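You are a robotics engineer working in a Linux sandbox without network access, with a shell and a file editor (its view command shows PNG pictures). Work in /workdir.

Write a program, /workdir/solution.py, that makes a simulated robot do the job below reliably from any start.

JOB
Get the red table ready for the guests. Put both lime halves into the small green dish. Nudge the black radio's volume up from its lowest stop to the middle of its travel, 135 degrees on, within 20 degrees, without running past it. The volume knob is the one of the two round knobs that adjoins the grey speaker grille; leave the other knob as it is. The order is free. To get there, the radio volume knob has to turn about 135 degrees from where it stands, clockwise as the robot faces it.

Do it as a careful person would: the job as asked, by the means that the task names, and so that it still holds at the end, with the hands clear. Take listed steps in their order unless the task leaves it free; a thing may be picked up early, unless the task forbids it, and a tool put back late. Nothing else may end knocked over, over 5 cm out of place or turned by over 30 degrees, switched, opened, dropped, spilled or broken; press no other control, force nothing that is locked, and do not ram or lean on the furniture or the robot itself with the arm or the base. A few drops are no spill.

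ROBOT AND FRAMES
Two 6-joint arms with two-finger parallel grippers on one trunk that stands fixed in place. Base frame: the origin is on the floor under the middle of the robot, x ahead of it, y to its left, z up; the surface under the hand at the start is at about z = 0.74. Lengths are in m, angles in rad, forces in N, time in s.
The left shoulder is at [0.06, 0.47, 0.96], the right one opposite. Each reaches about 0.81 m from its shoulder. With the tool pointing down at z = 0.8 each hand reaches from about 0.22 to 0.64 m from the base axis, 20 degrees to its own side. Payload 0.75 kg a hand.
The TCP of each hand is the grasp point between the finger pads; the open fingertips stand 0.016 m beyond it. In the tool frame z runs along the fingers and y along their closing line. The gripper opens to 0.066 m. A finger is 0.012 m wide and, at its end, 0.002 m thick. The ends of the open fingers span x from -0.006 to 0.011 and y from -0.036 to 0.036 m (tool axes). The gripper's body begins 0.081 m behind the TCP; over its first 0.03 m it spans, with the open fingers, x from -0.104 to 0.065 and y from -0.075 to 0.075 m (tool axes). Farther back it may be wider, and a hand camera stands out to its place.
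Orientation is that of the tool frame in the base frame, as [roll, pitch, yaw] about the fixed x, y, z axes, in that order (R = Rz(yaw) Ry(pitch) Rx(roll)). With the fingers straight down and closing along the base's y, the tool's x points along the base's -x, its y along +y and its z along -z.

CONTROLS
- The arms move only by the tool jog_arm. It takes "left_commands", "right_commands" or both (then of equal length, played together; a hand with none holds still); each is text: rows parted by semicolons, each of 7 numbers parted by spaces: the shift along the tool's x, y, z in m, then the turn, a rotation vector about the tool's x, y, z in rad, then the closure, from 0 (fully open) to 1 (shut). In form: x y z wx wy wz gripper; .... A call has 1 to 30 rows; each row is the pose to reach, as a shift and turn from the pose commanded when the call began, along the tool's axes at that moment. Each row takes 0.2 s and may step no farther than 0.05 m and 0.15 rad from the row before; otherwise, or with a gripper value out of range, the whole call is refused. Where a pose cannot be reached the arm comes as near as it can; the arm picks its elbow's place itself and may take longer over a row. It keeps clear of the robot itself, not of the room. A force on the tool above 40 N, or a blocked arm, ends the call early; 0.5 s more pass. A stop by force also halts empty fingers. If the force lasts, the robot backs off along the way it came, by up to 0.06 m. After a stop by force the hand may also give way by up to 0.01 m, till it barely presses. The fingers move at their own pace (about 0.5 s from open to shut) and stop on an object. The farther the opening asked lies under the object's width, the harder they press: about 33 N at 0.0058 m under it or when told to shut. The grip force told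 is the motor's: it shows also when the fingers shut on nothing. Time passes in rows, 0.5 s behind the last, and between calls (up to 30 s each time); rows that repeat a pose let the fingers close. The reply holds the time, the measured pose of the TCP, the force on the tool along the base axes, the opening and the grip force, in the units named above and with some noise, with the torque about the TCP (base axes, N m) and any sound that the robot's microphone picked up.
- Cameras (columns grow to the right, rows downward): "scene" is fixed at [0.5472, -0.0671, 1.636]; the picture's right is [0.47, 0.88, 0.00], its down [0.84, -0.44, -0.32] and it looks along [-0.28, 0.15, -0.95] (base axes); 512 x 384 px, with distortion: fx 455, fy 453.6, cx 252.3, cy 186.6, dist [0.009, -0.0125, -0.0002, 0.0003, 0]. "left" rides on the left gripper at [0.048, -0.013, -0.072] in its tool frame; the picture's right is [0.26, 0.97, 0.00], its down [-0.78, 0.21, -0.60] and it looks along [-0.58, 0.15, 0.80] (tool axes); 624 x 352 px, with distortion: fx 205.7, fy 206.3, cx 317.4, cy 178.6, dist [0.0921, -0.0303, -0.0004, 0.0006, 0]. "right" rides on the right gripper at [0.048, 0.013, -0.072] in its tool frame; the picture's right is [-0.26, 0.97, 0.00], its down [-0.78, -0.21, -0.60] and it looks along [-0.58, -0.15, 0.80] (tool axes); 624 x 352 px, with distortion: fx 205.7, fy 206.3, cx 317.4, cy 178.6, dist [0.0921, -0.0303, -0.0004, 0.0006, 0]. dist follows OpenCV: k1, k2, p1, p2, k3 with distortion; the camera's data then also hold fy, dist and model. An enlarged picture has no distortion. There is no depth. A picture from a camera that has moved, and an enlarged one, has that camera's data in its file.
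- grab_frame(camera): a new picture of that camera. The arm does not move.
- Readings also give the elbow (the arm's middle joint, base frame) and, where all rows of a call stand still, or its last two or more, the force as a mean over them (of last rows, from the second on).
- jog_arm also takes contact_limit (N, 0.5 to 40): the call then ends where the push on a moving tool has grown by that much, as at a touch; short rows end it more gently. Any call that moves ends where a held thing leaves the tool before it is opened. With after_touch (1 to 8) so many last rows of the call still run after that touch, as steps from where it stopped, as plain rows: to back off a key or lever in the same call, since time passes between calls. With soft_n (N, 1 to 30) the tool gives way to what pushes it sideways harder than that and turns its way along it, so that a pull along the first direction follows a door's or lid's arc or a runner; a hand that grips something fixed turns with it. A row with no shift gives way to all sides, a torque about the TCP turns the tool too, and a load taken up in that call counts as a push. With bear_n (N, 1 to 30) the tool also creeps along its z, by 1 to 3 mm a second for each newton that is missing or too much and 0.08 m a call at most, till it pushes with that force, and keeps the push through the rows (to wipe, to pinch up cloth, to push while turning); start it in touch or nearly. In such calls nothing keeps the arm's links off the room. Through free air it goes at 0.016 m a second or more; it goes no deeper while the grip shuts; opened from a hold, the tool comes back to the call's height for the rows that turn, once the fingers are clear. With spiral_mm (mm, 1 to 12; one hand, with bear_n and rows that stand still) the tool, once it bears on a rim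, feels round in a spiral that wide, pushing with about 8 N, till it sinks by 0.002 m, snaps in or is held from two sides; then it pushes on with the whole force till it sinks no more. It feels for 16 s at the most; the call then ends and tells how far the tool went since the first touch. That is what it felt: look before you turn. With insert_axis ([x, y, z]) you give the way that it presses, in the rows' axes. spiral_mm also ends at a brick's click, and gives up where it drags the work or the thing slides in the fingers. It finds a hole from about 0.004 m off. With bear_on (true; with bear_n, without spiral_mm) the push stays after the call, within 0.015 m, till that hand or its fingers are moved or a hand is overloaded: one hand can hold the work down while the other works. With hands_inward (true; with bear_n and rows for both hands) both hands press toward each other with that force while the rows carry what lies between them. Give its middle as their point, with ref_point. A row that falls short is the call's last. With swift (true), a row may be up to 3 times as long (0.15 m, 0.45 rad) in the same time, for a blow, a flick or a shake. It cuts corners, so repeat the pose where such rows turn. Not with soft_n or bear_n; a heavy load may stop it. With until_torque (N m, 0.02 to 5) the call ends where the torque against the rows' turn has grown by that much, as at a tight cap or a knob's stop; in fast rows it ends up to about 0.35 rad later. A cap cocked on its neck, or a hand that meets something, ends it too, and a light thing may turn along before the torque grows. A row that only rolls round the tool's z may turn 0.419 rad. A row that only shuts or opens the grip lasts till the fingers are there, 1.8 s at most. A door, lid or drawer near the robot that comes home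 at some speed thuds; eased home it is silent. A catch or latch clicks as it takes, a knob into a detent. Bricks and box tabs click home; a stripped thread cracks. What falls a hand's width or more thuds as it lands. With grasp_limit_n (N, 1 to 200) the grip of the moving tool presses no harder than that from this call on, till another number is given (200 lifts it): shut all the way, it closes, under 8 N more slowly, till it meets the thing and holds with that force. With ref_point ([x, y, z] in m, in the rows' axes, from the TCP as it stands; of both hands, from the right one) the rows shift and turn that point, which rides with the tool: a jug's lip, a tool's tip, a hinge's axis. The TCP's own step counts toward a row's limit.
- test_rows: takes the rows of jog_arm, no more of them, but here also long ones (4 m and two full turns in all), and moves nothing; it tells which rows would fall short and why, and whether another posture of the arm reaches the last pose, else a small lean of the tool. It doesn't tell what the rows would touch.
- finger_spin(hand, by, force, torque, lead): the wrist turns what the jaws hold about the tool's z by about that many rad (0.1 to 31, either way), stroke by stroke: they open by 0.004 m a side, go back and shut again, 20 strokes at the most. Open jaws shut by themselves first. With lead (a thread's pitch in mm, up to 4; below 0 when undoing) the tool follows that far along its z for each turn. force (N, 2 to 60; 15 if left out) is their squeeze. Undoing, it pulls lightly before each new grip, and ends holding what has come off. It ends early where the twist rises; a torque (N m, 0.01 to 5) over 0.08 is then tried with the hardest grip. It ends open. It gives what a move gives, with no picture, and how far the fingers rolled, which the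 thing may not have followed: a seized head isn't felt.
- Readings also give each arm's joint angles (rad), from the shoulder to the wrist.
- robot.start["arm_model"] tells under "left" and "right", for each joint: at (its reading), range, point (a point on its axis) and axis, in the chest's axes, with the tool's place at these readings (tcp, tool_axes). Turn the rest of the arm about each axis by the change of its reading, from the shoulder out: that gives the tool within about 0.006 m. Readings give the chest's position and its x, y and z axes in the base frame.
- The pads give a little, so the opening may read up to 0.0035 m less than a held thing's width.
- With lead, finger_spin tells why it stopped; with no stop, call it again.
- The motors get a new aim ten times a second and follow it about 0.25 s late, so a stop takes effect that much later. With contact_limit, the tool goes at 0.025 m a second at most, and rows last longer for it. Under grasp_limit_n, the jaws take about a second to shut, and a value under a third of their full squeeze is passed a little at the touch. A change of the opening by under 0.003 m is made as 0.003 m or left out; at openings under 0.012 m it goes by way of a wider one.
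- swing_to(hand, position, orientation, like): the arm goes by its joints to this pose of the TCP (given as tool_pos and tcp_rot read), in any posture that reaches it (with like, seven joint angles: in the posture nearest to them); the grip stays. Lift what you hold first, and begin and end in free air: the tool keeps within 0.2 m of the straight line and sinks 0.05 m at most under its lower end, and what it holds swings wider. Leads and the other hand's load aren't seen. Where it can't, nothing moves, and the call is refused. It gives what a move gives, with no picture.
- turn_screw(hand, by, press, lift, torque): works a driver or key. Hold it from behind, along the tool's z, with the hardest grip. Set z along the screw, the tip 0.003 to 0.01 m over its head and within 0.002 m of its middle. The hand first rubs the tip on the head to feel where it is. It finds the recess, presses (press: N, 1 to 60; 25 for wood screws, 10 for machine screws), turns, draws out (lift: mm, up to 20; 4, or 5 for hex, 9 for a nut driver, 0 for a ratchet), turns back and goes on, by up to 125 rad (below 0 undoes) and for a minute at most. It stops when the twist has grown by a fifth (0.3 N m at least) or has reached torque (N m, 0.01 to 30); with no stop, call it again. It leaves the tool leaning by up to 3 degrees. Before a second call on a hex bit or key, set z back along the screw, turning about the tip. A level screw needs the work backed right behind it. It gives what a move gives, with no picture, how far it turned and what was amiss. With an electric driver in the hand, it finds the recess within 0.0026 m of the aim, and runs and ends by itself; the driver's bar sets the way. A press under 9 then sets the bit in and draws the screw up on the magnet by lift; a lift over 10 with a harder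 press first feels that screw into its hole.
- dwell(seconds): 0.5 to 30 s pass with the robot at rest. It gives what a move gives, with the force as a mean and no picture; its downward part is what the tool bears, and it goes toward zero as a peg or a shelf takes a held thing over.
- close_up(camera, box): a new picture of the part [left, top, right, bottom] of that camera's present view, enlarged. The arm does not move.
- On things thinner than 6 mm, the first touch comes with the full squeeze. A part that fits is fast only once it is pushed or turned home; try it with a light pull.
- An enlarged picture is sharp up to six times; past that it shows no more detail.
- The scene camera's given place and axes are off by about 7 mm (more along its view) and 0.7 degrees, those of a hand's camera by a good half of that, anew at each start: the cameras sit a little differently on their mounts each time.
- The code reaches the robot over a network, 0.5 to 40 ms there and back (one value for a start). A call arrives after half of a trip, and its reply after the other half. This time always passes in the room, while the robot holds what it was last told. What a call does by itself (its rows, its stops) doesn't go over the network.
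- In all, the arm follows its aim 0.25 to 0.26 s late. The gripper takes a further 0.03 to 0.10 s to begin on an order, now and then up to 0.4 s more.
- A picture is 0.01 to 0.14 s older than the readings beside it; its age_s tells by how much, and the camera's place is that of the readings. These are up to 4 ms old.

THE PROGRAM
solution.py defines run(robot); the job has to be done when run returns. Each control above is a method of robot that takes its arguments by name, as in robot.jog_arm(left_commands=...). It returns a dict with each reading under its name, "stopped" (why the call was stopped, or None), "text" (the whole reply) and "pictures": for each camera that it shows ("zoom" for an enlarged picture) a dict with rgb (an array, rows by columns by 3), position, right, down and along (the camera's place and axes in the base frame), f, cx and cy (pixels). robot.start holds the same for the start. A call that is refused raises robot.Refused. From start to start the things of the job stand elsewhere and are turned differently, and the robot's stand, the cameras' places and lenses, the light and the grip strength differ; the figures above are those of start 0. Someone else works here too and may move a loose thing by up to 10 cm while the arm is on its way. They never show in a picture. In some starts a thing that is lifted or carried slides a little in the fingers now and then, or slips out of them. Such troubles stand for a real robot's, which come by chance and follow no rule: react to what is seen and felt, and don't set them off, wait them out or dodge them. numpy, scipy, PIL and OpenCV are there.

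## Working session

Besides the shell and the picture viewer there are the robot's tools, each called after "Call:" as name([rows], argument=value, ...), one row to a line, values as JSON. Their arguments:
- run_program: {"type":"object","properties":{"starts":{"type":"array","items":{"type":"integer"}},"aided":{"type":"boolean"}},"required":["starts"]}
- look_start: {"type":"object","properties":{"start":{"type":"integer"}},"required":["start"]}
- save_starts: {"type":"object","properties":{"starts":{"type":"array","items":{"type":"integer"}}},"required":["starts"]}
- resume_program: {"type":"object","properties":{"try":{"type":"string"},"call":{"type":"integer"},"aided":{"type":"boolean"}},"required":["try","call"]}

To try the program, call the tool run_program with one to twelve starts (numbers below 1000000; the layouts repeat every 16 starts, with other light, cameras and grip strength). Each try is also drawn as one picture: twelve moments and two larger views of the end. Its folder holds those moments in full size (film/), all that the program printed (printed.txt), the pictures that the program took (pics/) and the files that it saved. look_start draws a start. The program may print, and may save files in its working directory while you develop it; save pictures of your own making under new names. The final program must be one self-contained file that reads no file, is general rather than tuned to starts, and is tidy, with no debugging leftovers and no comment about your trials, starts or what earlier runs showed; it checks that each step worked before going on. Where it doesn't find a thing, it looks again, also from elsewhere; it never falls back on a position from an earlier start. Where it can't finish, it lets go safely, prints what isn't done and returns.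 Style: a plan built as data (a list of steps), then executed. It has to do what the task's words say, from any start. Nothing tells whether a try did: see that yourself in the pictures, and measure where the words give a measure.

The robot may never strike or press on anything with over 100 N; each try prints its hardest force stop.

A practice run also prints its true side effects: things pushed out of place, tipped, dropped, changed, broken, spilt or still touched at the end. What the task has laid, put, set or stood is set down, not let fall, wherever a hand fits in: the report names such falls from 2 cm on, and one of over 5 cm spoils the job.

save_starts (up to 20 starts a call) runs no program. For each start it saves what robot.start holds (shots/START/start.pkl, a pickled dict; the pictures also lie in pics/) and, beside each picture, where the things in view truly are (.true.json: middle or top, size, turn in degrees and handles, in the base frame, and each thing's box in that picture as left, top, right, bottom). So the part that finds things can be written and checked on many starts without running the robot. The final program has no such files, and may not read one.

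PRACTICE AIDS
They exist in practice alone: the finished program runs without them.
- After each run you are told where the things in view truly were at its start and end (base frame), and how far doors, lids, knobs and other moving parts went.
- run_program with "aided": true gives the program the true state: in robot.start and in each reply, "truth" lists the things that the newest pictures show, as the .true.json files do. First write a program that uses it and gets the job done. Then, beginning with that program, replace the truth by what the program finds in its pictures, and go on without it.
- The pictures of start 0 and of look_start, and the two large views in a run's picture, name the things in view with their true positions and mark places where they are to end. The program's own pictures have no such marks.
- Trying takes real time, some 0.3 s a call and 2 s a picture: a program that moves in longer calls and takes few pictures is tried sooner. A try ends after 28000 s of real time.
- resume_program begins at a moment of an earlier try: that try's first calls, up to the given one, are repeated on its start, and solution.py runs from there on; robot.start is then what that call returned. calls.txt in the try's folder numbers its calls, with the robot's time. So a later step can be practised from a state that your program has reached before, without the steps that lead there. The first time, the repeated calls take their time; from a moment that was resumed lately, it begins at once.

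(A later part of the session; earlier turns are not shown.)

Call:
run_program(starts=[0,4,7,13])

```text
start 0: the program ran to its end; ended at 226 s after 199 calls; force stops 0; side effects: none; picture: runs/008_start0/film.png
truly, at the start (base frame, m): lime half middle [0.403, -0.054, 0.75], turned -124.0 degrees; lime dish middle [0.537, 0.128, 0.76], turned -73.0 degrees; lime half middle [0.346, 0.11, 0.75], turned 77.0 degrees; radio volume knob middle [0.511, -0.152, 0.796], turned to 0.0 degrees (shut 0.0, open 270.0); radio middle [0.562, -0.1, 0.836], turned -90.0 degrees; radio tuning knob middle [0.511, -0.199, 0.796], turned to 0.0 degrees (shut 0.0, open 270.0); domino 1-3 middle [0.42, -0.286, 0.744], turned 91.0 degrees; domino 3-3 middle [0.36, -0.286, 0.744], turned 87.0 degrees; domino 6-6 middle [0.48, -0.286, 0.744], turned 86.0 degrees; domino 0-4 middle [0.3, -0.286, 0.744], turned 92.0 degrees; domino 1-2 middle [0.42, -0.32, 0.744], turned 93.0 degrees; domino 1-6 middle [0.36, -0.32, 0.744], turned 89.0 degrees; domino 0-1 middle [0.48, -0.32, 0.744], turned 88.0 degrees; domino 4-6 middle [0.3, -0.32, 0.744], turned 94.0 degrees; domino 0-6 middle [0.42, -0.354, 0.744], turned 86.0 degrees; domino 4-5 middle [0.36, -0.354, 0.744], turned 91.0 degrees
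truly, at the end (base frame, m): lime half middle [0.544, 0.107, 0.766], turned -147.0 degrees; lime dish middle [0.538, 0.127, 0.76], turned -73.0 degrees; lime half middle [0.537, 0.126, 0.754], turned -116.0 degrees; radio volume knob middle [0.511, -0.15, 0.796], turned to 130.6 degrees (shut 0.0, open 270.0); domino 2-6 middle [0.3, -0.422, 0.744], turned 91.0 degrees; domino 2-4 middle [0.3, -0.388, 0.744], turned 89.0 degrees; domino 3-5 middle [0.3, -0.456, 0.744], turned 93.0 degrees; domino 0-0 middle [0.3, -0.354, 0.744], turned 87.0 degrees; domino 0-3 middle [0.3, -0.49, 0.744], turned 86.0 degrees; domino 2-5 middle [0.36, -0.422, 0.744], turned 86.0 degrees; domino 3-4 middle [0.36, -0.388, 0.744], turned 93.0 degrees; domino 4-6 middle [0.3, -0.32, 0.744], turned 94.0 degrees; domino 2-3 middle [0.36, -0.456, 0.744], turned 88.0 degrees; domino 4-5 middle [0.36, -0.354, 0.744], turned 91.0 degrees; domino 1-1 middle [0.36, -0.49, 0.744], turned 90.0 degrees; domino 1-6 middle [0.36, -0.32, 0.744], turned 89.0 degrees
truly, parts that move: radio volume knob turns from 0 (shut) to 270 (open) degrees: 0 at the start, 0 to 130.6 on the way, 130.6 at the end; radio tuning knob turns from 0 (shut) to 270 (open) degrees: 0 at the start, 0 to 0 on the way, 0 at the end
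both lime halves still in the dish: a half is not to be seen

start 4: the program ran to its end; ended at 434 s after 379 calls; force stops 0; side effects: none; picture: runs/008_start4/film.png
truly, at the start (base frame, m): lime half middle [0.392, -0.021, 0.75], turned 60.0 degrees; lime dish middle [0.383, 0.236, 0.76], turned 176.0 degrees; lime half middle [0.266, 0.179, 0.75], turned 28.0 degrees; radio volume knob middle [0.461, -0.102, 0.796], turned to 0.0 degrees (shut 0.0, open 270.0); radio middle [0.512, -0.05, 0.836], turned -90.0 degrees; radio tuning knob middle [0.461, -0.149, 0.796], turned to 0.0 degrees (shut 0.0, open 270.0); domino 1-3 middle [0.37, -0.236, 0.744], turned 91.0 degrees; domino 3-3 middle [0.31, -0.236, 0.744], turned 87.0 degrees; domino 6-6 middle [0.43, -0.236, 0.744], turned 86.0 degrees; domino 0-4 middle [0.25, -0.236, 0.744], turned 92.0 degrees; domino 1-2 middle [0.37, -0.27, 0.744], turned 93.0 degrees; domino 1-6 middle [0.31, -0.27, 0.744], turned 89.0 degrees; domino 0-1 middle [0.43, -0.27, 0.744], turned 88.0 degrees; domino 4-6 middle [0.25, -0.27, 0.744], turned 94.0 degrees; domino 0-6 middle [0.37, -0.304, 0.744], turned 86.0 degrees; domino 4-5 middle [0.31, -0.304, 0.744], turned 91.0 degrees
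truly, at the end (base frame, m): lime half middle [0.363, 0.239, 0.771], turned -171.0 degrees; lime dish middle [0.382, 0.236, 0.76], turned 176.0 degrees; lime half middle [0.376, 0.238, 0.754], turned -8.0 degrees; radio volume knob middle [0.462, -0.099, 0.796], turned to 128.8 degrees (shut 0.0, open 270.0); domino 3-5 middle [0.25, -0.406, 0.744], turned 93.0 degrees; domino 0-3 middle [0.25, -0.44, 0.744], turned 86.0 degrees; domino 2-3 middle [0.31, -0.406, 0.744], turned 88.0 degrees; domino 1-1 middle [0.31, -0.44, 0.744], turned 90.0 degrees; domino 2-6 middle [0.25, -0.372, 0.744], turned 91.0 degrees; domino 2-5 middle [0.31, -0.372, 0.744], turned 86.0 degrees; domino 2-4 middle [0.25, -0.338, 0.744], turned 89.0 degrees; domino 3-4 middle [0.31, -0.338, 0.744], turned 93.0 degrees; domino 2-2 middle [0.37, -0.406, 0.744], turned 92.0 degrees; domino 1-4 middle [0.37, -0.44, 0.744], turned 94.0 degrees; domino 4-4 middle [0.37, -0.372, 0.744], turned 90.0 degrees; domino 0-0 middle [0.25, -0.304, 0.744], turned 87.0 degrees
truly, parts that move: radio volume knob turns from 0 (shut) to 270 (open) degrees: 0 at the start, 0 to 128.8 on the way, 128.8 at the end; radio tuning knob turns from 0 (shut) to 270 (open) degrees: 0 at the start, 0 to 0 on the way, 0 at the end
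first lime half in the dish: the left arm stopped: stopped in row 4 (left hand): the held thing left the tool; the commanded pose is now the measured one
first lime half in the dish: the half slipped out of the fingers
first lime half in the dish: the left arm stopped: stopped in row 4 (left hand): the held thing left the tool; the commanded pose is now the measured one
first lime half in the dish: the half slipped out of the fingers
first lime half in the dish: the half is no longer where it was seen
second lime half in the dish: a half is not to be seen
second lime half in the dish: a half is not to be seen
second lime half in the dish: a half or the dish is out of reach
second lime half in the dish: a half is not to be seen
second lime half in the dish: a half is not to be seen
second lime half in the dish: a half or the dish is out of reach
second lime half in the dish: a half or the dish is out of reach
NOT DONE: second lime half in the dish (a half or the dish is out of reach)
both lime halves still in the dish: a half or the dish is out of reach
both lime halves still in the dish: a half is not to be seen
both lime halves still in the dish: a half is not to be seen
NOT DONE: both lime halves still in the dish (a half is not to be seen)

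start 7: the program ran to its end; ended at 301 s after 321 calls; force stops 0; side effects: none; picture: runs/008_start7/film.png
truly, at the start (base frame, m): lime half middle [0.38, -0.09, 0.75], turned -144.0 degrees; lime dish middle [0.373, 0.159, 0.76], turned -157.0 degrees; lime half middle [0.267, 0.107, 0.75], turned 111.0 degrees; radio volume knob middle [0.461, -0.202, 0.796], turned to 0.0 degrees (shut 0.0, open 270.0); radio middle [0.512, -0.15, 0.836], turned -90.0 degrees; radio tuning knob middle [0.461, -0.249, 0.796], turned to 0.0 degrees (shut 0.0, open 270.0); domino 3-3 middle [0.31, -0.336, 0.744], turned 87.0 degrees; domino 1-3 middle [0.37, -0.336, 0.744], turned 91.0 degrees; domino 0-4 middle [0.25, -0.336, 0.744], turned 92.0 degrees; domino 6-6 middle [0.43, -0.336, 0.744], turned 86.0 degrees; domino 1-6 middle [0.31, -0.37, 0.744], turned 89.0 degrees; domino 1-2 middle [0.37, -0.37, 0.744], turned 93.0 degrees; domino 4-6 middle [0.25, -0.37, 0.744], turned 94.0 degrees; domino 0-1 middle [0.43, -0.37, 0.744], turned 88.0 degrees; domino 4-5 middle [0.31, -0.404, 0.744], turned 91.0 degrees; domino 0-6 middle [0.37, -0.404, 0.744], turned 86.0 degrees
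truly, at the end (base frame, m): lime half middle [0.419, -0.006, 0.75], turned -142.0 degrees; lime dish middle [0.373, 0.159, 0.76], turned -157.0 degrees; lime half middle [0.377, 0.157, 0.754], turned 55.0 degrees; radio volume knob middle [0.46, -0.203, 0.796], turned to 128.8 degrees (shut 0.0, open 270.0); domino 0-0 middle [0.25, -0.404, 0.744], turned 87.0 degrees; domino 2-4 middle [0.25, -0.438, 0.744], turned 89.0 degrees; domino 4-5 middle [0.31, -0.404, 0.744], turned 91.0 degrees; domino 3-4 middle [0.31, -0.438, 0.744], turned 93.0 degrees; domino 4-6 middle [0.25, -0.37, 0.744], turned 94.0 degrees; domino 1-6 middle [0.31, -0.37, 0.744], turned 89.0 degrees; domino 2-6 middle [0.25, -0.472, 0.744], turned 91.0 degrees; domino 2-5 middle [0.31, -0.472, 0.744], turned 86.0 degrees; domino 0-4 middle [0.25, -0.336, 0.744], turned 92.0 degrees; domino 3-3 middle [0.31, -0.336, 0.744], turned 87.0 degrees; domino 3-5 middle [0.25, -0.506, 0.744], turned 93.0 degrees; domino 0-6 middle [0.37, -0.404, 0.744], turned 86.0 degrees
truly, parts that move: radio volume knob turns from 0 (shut) to 270 (open) degrees: 0 at the start, 0 to 128.8 on the way, 128.8 at the end; radio tuning knob turns from 0 (shut) to 270 (open) degrees: 0 at the start, 0 to 0 on the way, 0 at the end
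first lime half in the dish: the left arm stopped: stopped in row 2 (left hand): the held thing left the tool; the commanded pose is now the measured one
first lime half in the dish: the dish is no longer where it was seen
first lime half in the dish: the half is no longer where it was seen
first lime half in the dish: a half or the dish is out of reach
first lime half in the dish: a half or the dish is out of reach
first lime half in the dish: a half or the dish is out of reach
first lime half in the dish: a half or the dish is out of reach
NOT DONE: first lime half in the dish (a half or the dish is out of reach)
second lime half in the dish: a half or the dish is out of reach
second lime half in the dish: a half or the dish is out of reach
second lime half in the dish: a half or the dish is out of reach
second lime half in the dish: a half or the dish is out of reach
second lime half in the dish: a half or the dish is out of reach
second lime half in the dish: a half or the dish is out of reach
second lime half in the dish: a half or the dish is out of reach
NOT DONE: second lime half in the dish (a half or the dish is out of reach)
volume knob at the middle of its travel: the volume knob is no longer where it was seen
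both lime halves still in the dish: a half or the dish is out of reach
both lime halves still in the dish: a half or the dish is out of reach
both lime halves still in the dish: a half or the dish is out of reach
NOT DONE: both lime halves still in the dish (a half or the dish is out of reach)

start 13: the program ran to its end; ended at 191 s after 168 calls; force stops 0; side effects: none; picture: runs/008_start13/film.png
truly, at the start (base frame, m): lime half middle [0.296, -0.011, 0.75], turned -98.0 degrees; lime dish middle [0.477, 0.05, 0.76], turned 1.0 degrees; lime half middle [0.331, 0.089, 0.75], turned -11.0 degrees; radio volume knob middle [0.461, -0.202, 0.796], turned to 0.0 degrees (shut 0.0, open 270.0); radio tuning knob middle [0.461, -0.249, 0.796], turned to 0.0 degrees (shut 0.0, open 270.0); radio middle [0.512, -0.15, 0.836], turned -90.0 degrees; domino 1-3 middle [0.37, -0.336, 0.744], turned 91.0 degrees; domino 3-3 middle [0.31, -0.336, 0.744], turned 87.0 degrees; domino 6-6 middle [0.43, -0.336, 0.744], turned 86.0 degrees; domino 1-2 middle [0.37, -0.37, 0.744], turned 93.0 degrees; domino 1-6 middle [0.31, -0.37, 0.744], turned 89.0 degrees; domino 0-4 middle [0.25, -0.336, 0.744], turned 92.0 degrees; domino 0-1 middle [0.43, -0.37, 0.744], turned 88.0 degrees; domino 0-6 middle [0.37, -0.404, 0.744], turned 86.0 degrees; domino 4-6 middle [0.25, -0.37, 0.744], turned 94.0 degrees; domino 4-5 middle [0.31, -0.404, 0.744], turned 91.0 degrees
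truly, at the end (base frame, m): lime half middle [0.471, 0.06, 0.764], turned -89.0 degrees; lime dish middle [0.481, 0.047, 0.76], turned 1.0 degrees; lime half middle [0.479, 0.039, 0.754], turned 106.0 degrees; radio volume knob middle [0.464, -0.203, 0.796], turned to 127.3 degrees (shut 0.0, open 270.0); domino 2-4 middle [0.25, -0.438, 0.744], turned 89.0 degrees; domino 0-0 middle [0.25, -0.404, 0.744], turned 87.0 degrees; domino 3-4 middle [0.31, -0.438, 0.744], turned 93.0 degrees; domino 4-5 middle [0.31, -0.404, 0.744], turned 91.0 degrees; domino 2-6 middle [0.25, -0.472, 0.744], turned 91.0 degrees; domino 4-6 middle [0.25, -0.37, 0.744], turned 94.0 degrees; domino 2-5 middle [0.31, -0.472, 0.744], turned 86.0 degrees; domino 1-6 middle [0.31, -0.37, 0.744], turned 89.0 degrees; domino 3-5 middle [0.25, -0.506, 0.744], turned 93.0 degrees; domino 0-4 middle [0.25, -0.336, 0.744], turned 92.0 degrees; domino 2-3 middle [0.31, -0.506, 0.744], turned 88.0 degrees; domino 3-3 middle [0.31, -0.336, 0.744], turned 87.0 degrees
truly, parts that move: radio volume knob turns from 0 (shut) to 270 (open) degrees: 0 at the start, 0 to 127.3 on the way, 127.3 at the end; radio tuning knob turns from 0 (shut) to 270 (open) degrees: 0 at the start, 0 to 0 on the way, 0 at the end
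first lime half in the dish: the left arm stopped: stopped in row 4 (left hand): the held thing left the tool; the commanded pose is now the measured one
first lime half in the dish: the half slipped out of the fingers
```

```bash
cd /workdir; cut -c1-210 runs/008_start0/log.txt | head -220
```

```text
 mv l 2.2 1 [0.27 0.42 1.03] e [-0.6 0.1 -1.6] F [10.8, -4.3, 4.3] w 0.0661 
 mv r 3.4 1 [ 0.379 -0.122 1.03 ] e [ 0.1 1.8 -3.8] F [1.0, 0.3, -8.1] w 0.0661 
 mv r 5.9 1 [ 0.27 -0.42 1.03] e [-2.6 -0.8 2.4] F [9.9, 2.5, 3.7] w 0.0661 
## done: hands out of the way
 mv l 8.7 1 [0.3 0.06 0.98] e [-2.5 4.1 -1.8] F [-11.5, 19.0, -7.1] w 0.0661 
 mount_error #0 [ 0.0014 -0.0015 -0.0071]
 mv l 10.1 1 [0.28 0.09 0.98] e [ 1.3 -1.9 -4.4] F [12.0, -18.5, 3.2] w 0.0661 
 mount_error #1 [ 0.0013 -0.0016 -0.0069]
## done: left camera aligned with its fingers
 mv l 11.1 1 [0.261 0.088 1.03 ] e [ 0.9 -1.2 2.2] F [-1.6, 3.0, -9.7] w 0.0661 
 mv l 13.7 1 [0.27 0.42 1.03] e [-0.7 -2.9 0.6] F [9.7, -3.3, 7.0] w 0.0661 
 mv r 16.4 1 [ 0.3 -0.06 0.98] e [-1.6 -1.4 -2. ] F [-9.3, -15.8, -4.6] w 0.0661 
 mount_error #2 [ 0.0028 -0.0006 -0.0026]
 mv r 17.9 1 [ 0.28 -0.09 0.98] e [ 1.2 0.7 -5.7] F [10.6, 16.0, 2.3] w 0.0661 
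 mount_error #3 [ 0.0028 -0.0006 -0.0026]
## done: right camera aligned with its fingers
 mv r 20.7 1 [ 0.29 -0.14 0.93] e [ 1. -2.6 -1.5] F [2.3, 1.8, 3.6] w 0.0661 
 fit_panel #4 (([ 0.5182, -0.1433, 0.819 ]), ([-2. , -2.8, 1.5]), ([1. , 1. , 0.83]))
 fit_panel #4 (([0.7448, 0.1841, 0.818 ]), ([ 0.4, -6.1, -12.4]), ([0.29, 0.02, 0.34]))
 find_radio #4 (([ 0.5182, -0.1433, 0.819 ]), ([-2. , -2.8, 1.5]), ([1. , 1. , 0.83]))
## done: radio found
> survey
 mv r 23.4 1 [ 0.27 -0.42 1.03] e [0.2 3.6 3.3] F [-6.7, -0.4, -6.4] w 0.0661 
 find_dish #4 (([0.5391, 0.1257, 0.7827]), 1.0)
 find_dish #5 (([0.5392, 0.1239, 0.798 ]), 1.0)
 limes_in_dish #5 0
 find_limes #5 [(([ 0.4053, -0.0533, 0.7383]), 1.0), (([0.3471, 0.1092, 0.7383]), 1.0)]
 find_limes #6 [(([ 0.407 , -0.0543, 0.7334]), 0.75)]
 find_limes #7 [(([0.3477, 0.1091, 0.7338]), 0.69)]
> pick left [0.3477 0.1091 0.74 ] -80 -16
 mv l 28.9 1 [0.354 0.071 0.879] e [-1.4 -1.1 -3.5] F [-14.3, 21.5, -2.7] w 0.0661 
 mv l 29.7 1 [0.353 0.076 0.86 ] e [-0.9 -0.3 -6.2] F [13.7, -21.8, -2.0] w 0.0661 
 find_limes #8 [(([0.3401, 0.11 , 0.7339]), 1.0)]
 mv l 31.2 1 [0.343 0.093 0.796] e [-1.1 0.4 -1.8] F [3.0, -4.6, 4.3] w 0.0661 
 find_limes #9 [(([0.3424, 0.1103, 0.7363]), 0.98)]
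 twist [ 0.8 -1.5 -0.6] [-1.7 0.5 0.1]
 mv l 32.3 1 [0.346 0.1  0.779] e [-1.2 -0.3 -0.2] F [3.4, -5.5, 4.1] w 0.0661 
 find_limes #10 [(([0.3447, 0.1105, 0.7377]), 0.98)]
 mv l 33.6 1 [0.346 0.106 0.757] e [-0.5 -0.1 1.2] F [5.7, -9.9, 9.0] w 0.0661 
 find_limes #11 [(([0.3453, 0.1102, 0.7383]), 1.0)]
 grip l 39.4 (0, 6) 0.0473 5.0 
 mv l 40.6 1 [0.338 0.104 0.759] e [-1.  0.9 -1.2] F [11.7, -14.8, -1.2] w 0.0388 
 grip l 41.4 (0, 6) 0.0388 3.7 
 mv l 42.5 1 [0.337 0.105 0.77 ] e [-1.5 1.6 -1.8] F [12.6, -16.9, -8.4] w 0.0388 
> put_in_dish left
 mv l 43.9 1 [0.336 0.107 0.813] e [-0.4 -0.3 -1.2] F [-2.9, 2.9, -7.9] w 0.0388 
 mv l 52.4 3 [0.528 0.13 0.813] e [-0.7 -1.4 -0.9] F [-20.2, 11.3, 2.0] w 0.0388 
 find_dish #12 (([0.539 , 0.1288, 0.7836]), 0.73)
 find_limes #12 [(([0.5264, 0.121 , 0.7942]), 0.83)]
 find_limes #12 []
 resting_place #12 [ 0.  -0.012 0.013]
 mv l 53.7 1 [0.54 0.124 0.805] e [-1.6 -0.1 0.2] F [-22.1, 12.0, 1.1] w 0.0388 
 find_dish #13 (([0.539 , 0.1301, 0.7842]), 0.69)
 mv l 55.1 1 [0.54 0.125 0.776] e [-0.6 -1.1 -0.4] F [-15.5, 8.2, 4.2] w 0.0388 
 grip l 56.1 (0.046599999999999996,) 0.0465 0.0 
 mv l 57.6 1 [0.54 0.138 0.844] e [-1.4 0.1 -4. ] F [3.5, -1.3, -6.9] w 0.0465 
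 grip l 58.5 (0.066,) 0.0658 0.1 
> survey
 mv l 62.6 1 [0.27 0.42 1.03] e [-2.2 1.1 3.9] F [10.7, -4.4, 4.3] w 0.0658 
 find_dish #13 (([0.539 , 0.1257, 0.7831]), 1.0)
 find_dish #14 (([0.5392, 0.1238, 0.7983]), 0.98)
 limes_in_dish #14 1
 find_limes #14 [(([ 0.4054, -0.0537, 0.7382]), 1.0), (([0.5396, 0.1278, 0.7387]), 0.58)]
 find_limes #15 [(([ 0.407 , -0.0543, 0.7336]), 0.75)]
## done: first lime half in the dish
> pick left [ 0.407 -0.0543 0.74 ] 110 -24
 mv l 68.4 1 [ 0.387 -0.   0.873] e [-0.5 1.5 1.2] F [-11.0, 16.0, 1.1] w 0.0658 
 mv l 69.1 1 [ 0.39 -0.008 0.855] e [ 0.1 -0.7 0.4] F [-10.7, 16.2, 1.2] w 0.0658 
 find_limes #16 [(([ 0.3988, -0.0543, 0.7362]), 1.0)]
 mv l 70.5 1 [ 0.39 -0.031 0.796] e [ 1.9 -0. -0.8] F [-11.7, 17.7, 3.9] w 0.0658 
 find_limes #17 [(([ 0.4029, -0.0501, 0.7359]), 1.0)]
 twist [ 3.5 -3.4 1.4] [ 2.9 -1.7 0.7]
 mv l 71.6 1 [ 0.401 -0.031 0.777] e [-3.3 -3.6 0.1] F [-13.0, 16.3, 5.3] w 0.0658 
 mv l 72.3 1 [ 0.401 -0.031 0.777] e [ 0.3 -2. -0.7] F [10.8, -13.7, -3.2] w 0.0658 
 find_limes #18 [(([ 0.4071, -0.0465, 0.7382]), 1.0)]
 mv l 73.5 1 [ 0.405 -0.04  0.757] e [2.1 1.4 1.8] F [-15.5, 20.7, 6.9] w 0.0655 
 find_limes #19 [(([ 0.4069, -0.0477, 0.7396]), 1.0)]
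 grip l 76.1 (0, 6) 0.0381 4.8 
 mv l 77.2 1 [ 0.406 -0.041 0.771] e [ -2.3  4.3 -11.7] F [0.7, 0.1, -7.6] w 0.0381 
 mv l 78.4 1 [ 0.406 -0.041 0.771] e [-1.1 1.3 -4.9] F [2.4, -4.4, -7.2] w 0.0381 
> put_in_dish left
 mv l 79.8 1 [ 0.405 -0.04  0.814] e [-1.8 2.2 -6.9] F [-3.2, 3.3, -9.1] w 0.0381 
 mv l 80.6 1 [ 0.405 -0.04  0.814] e [-0.8 1.4 -2.9] F [1.7, -2.6, -7.9] w 0.0381 
 mv l 83.8 3 [0.54 0.137 0.814] e [-4.2 1.8 -2.3] F [-22.1, 10.7, 2.7] w 0.0381 
 find_dish #20 (([0.5433, 0.129 , 0.7863]), 0.77)
 find_limes #20 [(([0.5347, 0.1329, 0.792 ]), 0.77)]
 find_limes #20 []
 resting_place #20 [ 0.008 -0.014  0.0228]
 mv l 85.2 1 [0.553 0.121 0.81 ] e [ 0.3 0.9 -1.1] F [-26.9, 13.7, 1.9] w 0.0381 
 find_dish #21 (([0.5424, 0.1302, 0.7853]), 0.69)
 mv l 86.5 1 [0.552 0.122 0.789] e [-1.7 -2.5 -3.3] F [7.6, -3.5, 4.5] w 0.0381 
 grip l 87.4 (0.046599999999999996,) 0.0462 0.1 
 mv l 89.0 1 [0.549 0.134 0.852] e [ 0.5 -0.4 3.3] F [-4.9, 1.3, -7.8] w 0.0462 
 grip l 89.9 (0.066,) 0.0661 0.1 
> survey
 mv l 93.9 1 [0.27 0.42 1.03] e [-1.8 -0.5 3.7] F [10.7, -4.1, 3.7] w 0.0661 
 find_dish #21 (([0.5396, 0.1246, 0.7832]), 1.0)
 find_dish #22 (([0.5398, 0.1226, 0.7984]), 1.0)
 limes_in_dish #22 1
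 find_limes #22 [(([0.5423, 0.1197, 0.74 ]), 0.71)]
 mv l 97.0 1 [0.33 0.14 0.98] e [-0.9 -0.2 4.2] F [-11.8, 14.1, -6.2] w 0.0661 
 find_dish #23 (([0.5274, 0.1059, 0.7847]), 0.84)
 find_dish #24 (([0.5188, 0.111 , 0.7953]), 0.56)
 limes_in_dish #24 2
 find_limes #24 [(([0.5541, 0.0904, 0.7394]), 0.75), (([0.5436, 0.1039, 0.7286]), 0.71)]
 mv l 100.1 1 [0.27 0.42 1.03] e [-2.8 1.5 3.2] F [10.0, -3.4, 5.3] w 0.0661 
## done: second lime half in the dish
 mv r 102.5 1 [ 0.29 -0.14 0.93] e [1. 0.4 0.2] F [-0.4, -11.3, 0.3] w 0.0661 
 fit_panel #25 (([ 1.1232, -0.3188, 0.7367]), ([ 0.9, -17.9, -1. ]), ([0. , 0.23, 0.3 ]))
 fit_panel #25 (([ 0.5184, -0.14 , 0.8192]), ([-2. , -2.8, 1.5]), ([1. , 1. , 0.83]))
 fit_panel #25 (([0.7626, 0.1988, 0.8145]), ([ 7.7,  6.6, -10.1]), ([0.29, 0.02, 0.14]))
 fit_panel #25 (([0.8042, 0.2227, 0.8168]), ([-2.1, -2.4, -8.5]), ([0.19, 0.06, 0.4 ]))
 find_radio #25 (([ 0.5184, -0.14 , 0.8192]), ([-2. , -2.8, 1.5]), ([1. , 1. , 0.83]))
 mv r 104.4 1 [ 0.394 -0.141 0.88 ] e [-1.7 2.5 -1.9] F [-4.0, -9.4, 4.8] w 0.0661 
 mv r 105.1 1 [ 0.412 -0.141 0.872] e [-0.8 0.2 0.4] F [-6.2, -8.7, 4.3] w 0.0661 
 fit_panel #26 (([ 0.5153, -0.1387, 0.8109]), ([-1.6, -3.4, 2.4]), ([1. , 1. , 0.52]))
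 mv r 106.5 1 [ 0.467 -0.14  0.835] e [-1.1 -1.3 -0.6] F [-7.5, -7.8, 5.6] w 0.0661 
 fit_panel #27 (([ 0.5127, -0.1391, 0.8071]), ([-1.8, -3.4, 2.4]), ([1. , 1. , 0.31]))
 twist [-0.2 3.9 -0.3] [0.2 3.9 0.1]
 grip r 107.6 (0.04,) 0.0399 0.0 
 mv r 108.4 1 [ 0.484 -0.14  0.82 ] e [ 0.2 0.8 -0.8] F [-7.8, -7.6, 6.1] w 0.0399 
 fit_panel #28 (([ 0.5106, -0.1389, 0.8044]), ([-2. , 0.7, 2.2]), ([1. , 0.67, 0.1 ]))
 pointer_angle #28 0.5
> turn_knob right -22.963068310201656 44.333333333333336
 mv r 110.0 1 [ 0.49 -0.139 0.818] e [ 1. -0. -1.6] F [-2.7, -2.7, 3.1] w 0.0399 
 fit_panel #29 (([ 0.5101, -0.1388, 0.8048]), ([-2.7, 0.6, 1.8]), ([1. , 0.92, 0.16]))
 mv r 111.3 1 [ 0.503 -0.139 0.811] e [ 0.4 0.4 -1.6] F [-9.0, -8.3, 6.5] w 0.0399 
 fit_panel #30 (([ 0.5099, -0.1386, 0.8049]), ([-2.6, 0. , 1.9]), ([0.9 , 0.71, 0.12]))
 grip r 112.9 (0, 12) 0.029 10.0 
 mv r 116.0 1 [ 0.505 -0.14  0.809] e [-0.2 0.7 -0.7] F [-6.1, -8.7, 6.4] w 0.0287 
 grip r 116.9 (0.04,) 0.0395 0.1 
 mv r 118.0 1 [ 0.485 -0.138 0.819] e [ 0.2 1.3 -0.9] F [8.6, 9.7, -10.1] w 0.0399 
 mv r 119.4 1 [ 0.483 -0.139 0.821] e [-0.5 0.3 -0.3] F [7.5, 9.6, -9.8] w 0.0399 
 fit_panel #31 (([ 0.5103, -0.1388, 0.805 ]), ([-2.3, 0.5, 2.4]), ([1. , 0.71, 0.09]))
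 pointer_angle #31 22.5
> turn_knob right -18.50448976209054 37.00897952418108
 mv r 120.8 1 [ 0.489 -0.139 0.819] e [-0.2 -0.9 -0.3] F [1.2, 3.9, -9.0] w 0.0399 
 fit_panel #32 (([ 0.51 , -0.139 , 0.8043]), ([-2.9, 0.4, 1.9]), ([1. , 1. , 0.12]))
 mv r 122.1 1 [ 0.503 -0.139 0.81 ] e [-1.4 0.6 -0.6] F [-7.7, -7.9, 6.6] w 0.0399 
 fit_panel #33 (([ 0.5099, -0.1382, 0.8049]), ([-2.5, 0.2, 1.6]), ([0.9 , 0.79, 0.11]))
 grip r 124.0 (0, 12) 0.0283 10.1 
 mv r 126.3 1 [ 0.504 -0.139 0.81 ] e [1. 0.4 0.2] F [-8.4, -11.7, 8.3] w 0.0283 
 grip r 127.1 (0.04,) 0.0403 0.0 
 mv r 128.0 1 [ 0.485 -0.137 0.82 ] e [0.3 0.3 0.2] F [9.0, 9.2, -9.3] w 0.0403 
 mv r 129.4 1 [ 0.484 -0.138 0.821] e [0.4 0.5 0.6] F [6.0, 11.0, -9.8] w 0.0403 
 fit_panel #34 (([ 0.5099, -0.1393, 0.8052]), ([-2. , 0.4, 2.4]), ([1. , 0.71, 0.08]))
 pointer_angle #34 47.6
> turn_knob right -21.620489636745603 42.99075465987728
 mv r 131.0 1 [ 0.489 -0.14  0.819] e [0. 0.2 0.8] F [5.7, 9.2, -10.2] w 0.0403 
 fit_panel #35 (([ 0.5096, -0.1386, 0.8049]), ([-2.7, 0.3, 2. ]), ([1. , 1. , 0.14]))
 mv r 132.3 1 [ 0.503 -0.139 0.811] e [1.1 2.1 0.9] F [-10.1, -8.4, 6.6] w 0.0403 
 fit_panel #36 (([ 0.51 , -0.1383, 0.8049]), ([-2.6, 0. , 1.6]), ([0.92, 0.75, 0.12]))
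 grip r 134.1 (0, 12) 0.029 9.9 
 mv r 136.7 1 [ 0.505 -0.138 0.811] e [-0.2 -1.1 0.3] F [-9.8, -11.4, 8.7] w 0.0287 
 grip r 137.4 (0.04,) 0.0395 0.0 
 mv r 138.3 1 [ 0.485 -0.138 0.822] e [ 0.7 -0.6 0.8] F [9.0, 9.1, -8.8] w 0.0395 
 mv r 139.7 1 [ 0.484 -0.138 0.821] e [0.6 3.2 3.2] F [6.7, 7.2, -7.4] w 0.0395 
 mv r 140.4 1 [ 0.484 -0.138 0.821] e [0.8 0.5 2.2] F [3.9, 6.5, -5.4] w 0.0395 
 fit_panel #37 (([ 0.5102, -0.1391, 0.805 ]), ([-1.9, 0.4, 2.1]), ([1. , 0.9 , 0.12]))
 pointer_angle #37 76.2
> turn_knob right -14.327697818467154 28.65539563693431
 mv r 141.8 1 [ 0.489 -0.139 0.819] e [1.2 2.2 2.1] F [3.5, 7.3, -5.3] w 0.0395 
 mv r 142.6 1 [ 0.489 -0.139 0.819] e [0.7 0.5 0.6] F [4.7, 5.8, -6.4] w 0.0395 
 fit_panel #38 (([ 0.5097, -0.1388, 0.8046]), ([-2.3, 0.2, 1.9]), ([1. , 1. , 0.12]))
 mv r 143.8 1 [ 0.503 -0.139 0.811] e [-0.5 0.5 -0. ] F [-8.0, -8.9, 5.4] w 0.0395 
 fit_panel #39 (([ 0.5108, -0.1383, 0.8051]), ([-2.5, 0.3, 1.7]), ([0.88, 0.81, 0.11]))
 grip r 145.6 (0, 12) 0.028 9.5 
 mv r 147.6 1 [ 0.503 -0.139 0.81 ] e [-0.2 0.3 0.3] F [-4.3, -10.0, 6.3] w 0.0276 heard:click
 grip r 148.3 (0.04,) 0.0395 0.0 
 mv r 149.2 1 [ 0.484 -0.138 0.821] e [0.4 1.3 0.6] F [8.7, 8.4, -9.7] w 0.0395 
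 mv r 150.4 1 [ 0.484 -0.138 0.821] e [ 0.4 -0.1 -0.3] F [5.9, 10.5, -10.5] w 0.0395 
 fit_panel #40 (([ 0.51 , -0.1387, 0.8048]), ([-2.1, 0.6, 2.2]), ([1. , 0.71, 0.09]))
 pointer_angle #40 90.2
> turn_knob right -21.94751103211989 43.31777605525157
 mv r 152.0 1 [ 0.489 -0.139 0.818] e [ 0.2 -0.9 0.2] F [6.1, 9.2, -10.0] w 0.0395 
 fit_panel #41 (([ 0.5098, -0.1381, 0.8047]), ([-2.7, 0.4, 1.8]), ([1. , 1. , 0.15]))
 mv r 153.2 1 [ 0.503 -0.138 0.811] e [-0.9 -0.7 -0.2] F [-8.7, -7.6, 6.7] w 0.0395 
 fit_panel #42 (([ 0.51 , -0.1379, 0.8048]), ([-2.6, -0.1, 1.6]), ([0.94, 0.71, 0.12]))
 grip r 154.9 (0, 12) 0.0287 9.4 
 mv r 157.9 1 [ 0.504 -0.139 0.81 ] e [1.2 0.3 0.8] F [-8.2, -12.6, 8.0] w 0.0287 
 grip r 158.8 (0.04,) 0.0399 0.0 
 mv r 159.8 1 [ 0.485 -0.138 0.821] e [ 0.6 0.1 -0.7] F [7.4, 9.2, -9.7] w 0.0399 
 mv r 161.1 1 [ 0.483 -0.138 0.821] e [-1.5 0.8 0.5] F [5.6, 9.7, -8.7] w 0.0399 
 fit_panel #43 (([ 0.5105, -0.1378, 0.805 ]), ([-2.4, 0.4, 1.8]), ([1. , 0.79, 0.11]))
 pointer_angle #43 109.5
> turn_knob right -12.042001762681956 24.08400352536391
 mv r 162.4 1 [ 0.489 -0.138 0.819] e [1.5 2.7 2.4] F [-7.5, -8.7, 6.4] w 0.0399 
 mv r 163.2 1 [ 0.489 -0.138 0.819] e [ 0.4 -2. -0.6] F [2.7, 0.9, 4.4] w 0.0399 
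 mv r 163.9 1 [ 0.489 -0.138 0.819] e [-0.6 -1.7 -0.7] F [6.9, 9.9, -10.1] w 0.0399 
 fit_panel #44 (([ 0.5106, -0.1373, 0.8054]), ([-2.2, 0.4, 1.1]), ([1. , 1. , 0.11]))
 mv r 165.2 1 [ 0.504 -0.137 0.811] e [0.8 2.3 1.7] F [-8.3, -9.1, 5.7] w 0.0399 
 fit_panel #45 (([ 0.5107, -0.1374, 0.8054]), ([-2.3, 0.2, 1.1]), ([0.92, 0.83, 0.13]))
 mv r 166.2 1 [ 0.49 -0.137 0.819] e [-1.6 0.8 -0.2] F [7.7, 7.3, -8.7] w 0.0399 
 fit_panel #46 (([ 0.5103, -0.138 , 0.8056]), ([-2.3, 0.1, 0.7]), ([1. , 1. , 0.14]))
 mv r 167.4 1 [ 0.503 -0.138 0.811] e [0.8 1.2 0.9] F [-8.7, -8.9, 7.2] w 0.0399 
 fit_panel #47 (([ 0.5106, -0.1374, 0.8051]), ([-2.3, 0.2, 1.3]), ([0.92, 0.75, 0.09]))
 grip r 169.2 (0, 12) 0.0273 10.4 
 mv r 171.0 1 [ 0.505 -0.137 0.811] e [-0.4 -0.3 0.2] F [-5.3, -8.1, 5.9] w 0.0276 
 grip r 171.9 (0.04,) 0.0395 0.0 
 mv r 173.1 1 [ 0.485 -0.138 0.821] e [ 0.4 -0.2 -0.7] F [8.0, 8.5, -10.0] w 0.0395 
 mv r 174.2 1 [ 0.484 -0.137 0.821] e [ 1.2 -0.9 1.3] F [6.6, 11.5, -11.1] w 0.0395 
 fit_panel #48 (([ 0.5101, -0.1379, 0.8052]), ([-2.1, 0.4, 1.8]), ([1. , 0.79, 0.11]))
 pointer_angle #48 129.9
 mv r 175.4 1 [ 0.415 -0.139 0.859] e [2. 0.1 2.6] F [5.3, 9.4, -9.0] w 0.0395 
 grip r 176.4 (0.066,) 0.0658 0.0 
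## done: volume knob at the middle of its travel
> survey
 mv r 179.2 1 [ 0.27 -0.42 1.03] e [-2.8 1.5 2.1] F [1.6, 1.4, -6.9] w 0.0658 
 find_dish #48 (([0.5395, 0.1245, 0.7839]), 1.0)
 find_dish #49 (([0.5399, 0.1225, 0.7988]), 0.98)
 limes_in_dish #49 1
 find_limes #49 [(([0.5388, 0.1261, 0.74 ]), 0.69)]
 mv l 182.2 1 [0.33 0.14 0.98] e [ 2.6 -2.1 0.1] F [-12.3, 15.9, -6.5] w 0.0661 
 find_dish #50 (([0.5254, 0.1073, 0.7847]), 0.77)
 find_dish #51 None
 find_limes #51 [(([0.5544, 0.092 , 0.7376]), 0.75), (([0.5424, 0.1056, 0.7279]), 0.71)]
 mv l 185.4 1 [0.27 0.42 1.03] e [ 1.3 0.2 -0.2] F [11.9, -3.0, 4.3] w 0.0661 
 mv r 187.8 1 [ 0.32 -0.12 0.98] e [ 0.7 -0.5 3.1] F [-8.7, -11.6, -4.2] w 0.0658 
 find_dish #52 (([0.6522, 0.1569, 0.7734]), 0.36)
 find_dish #53 None
```

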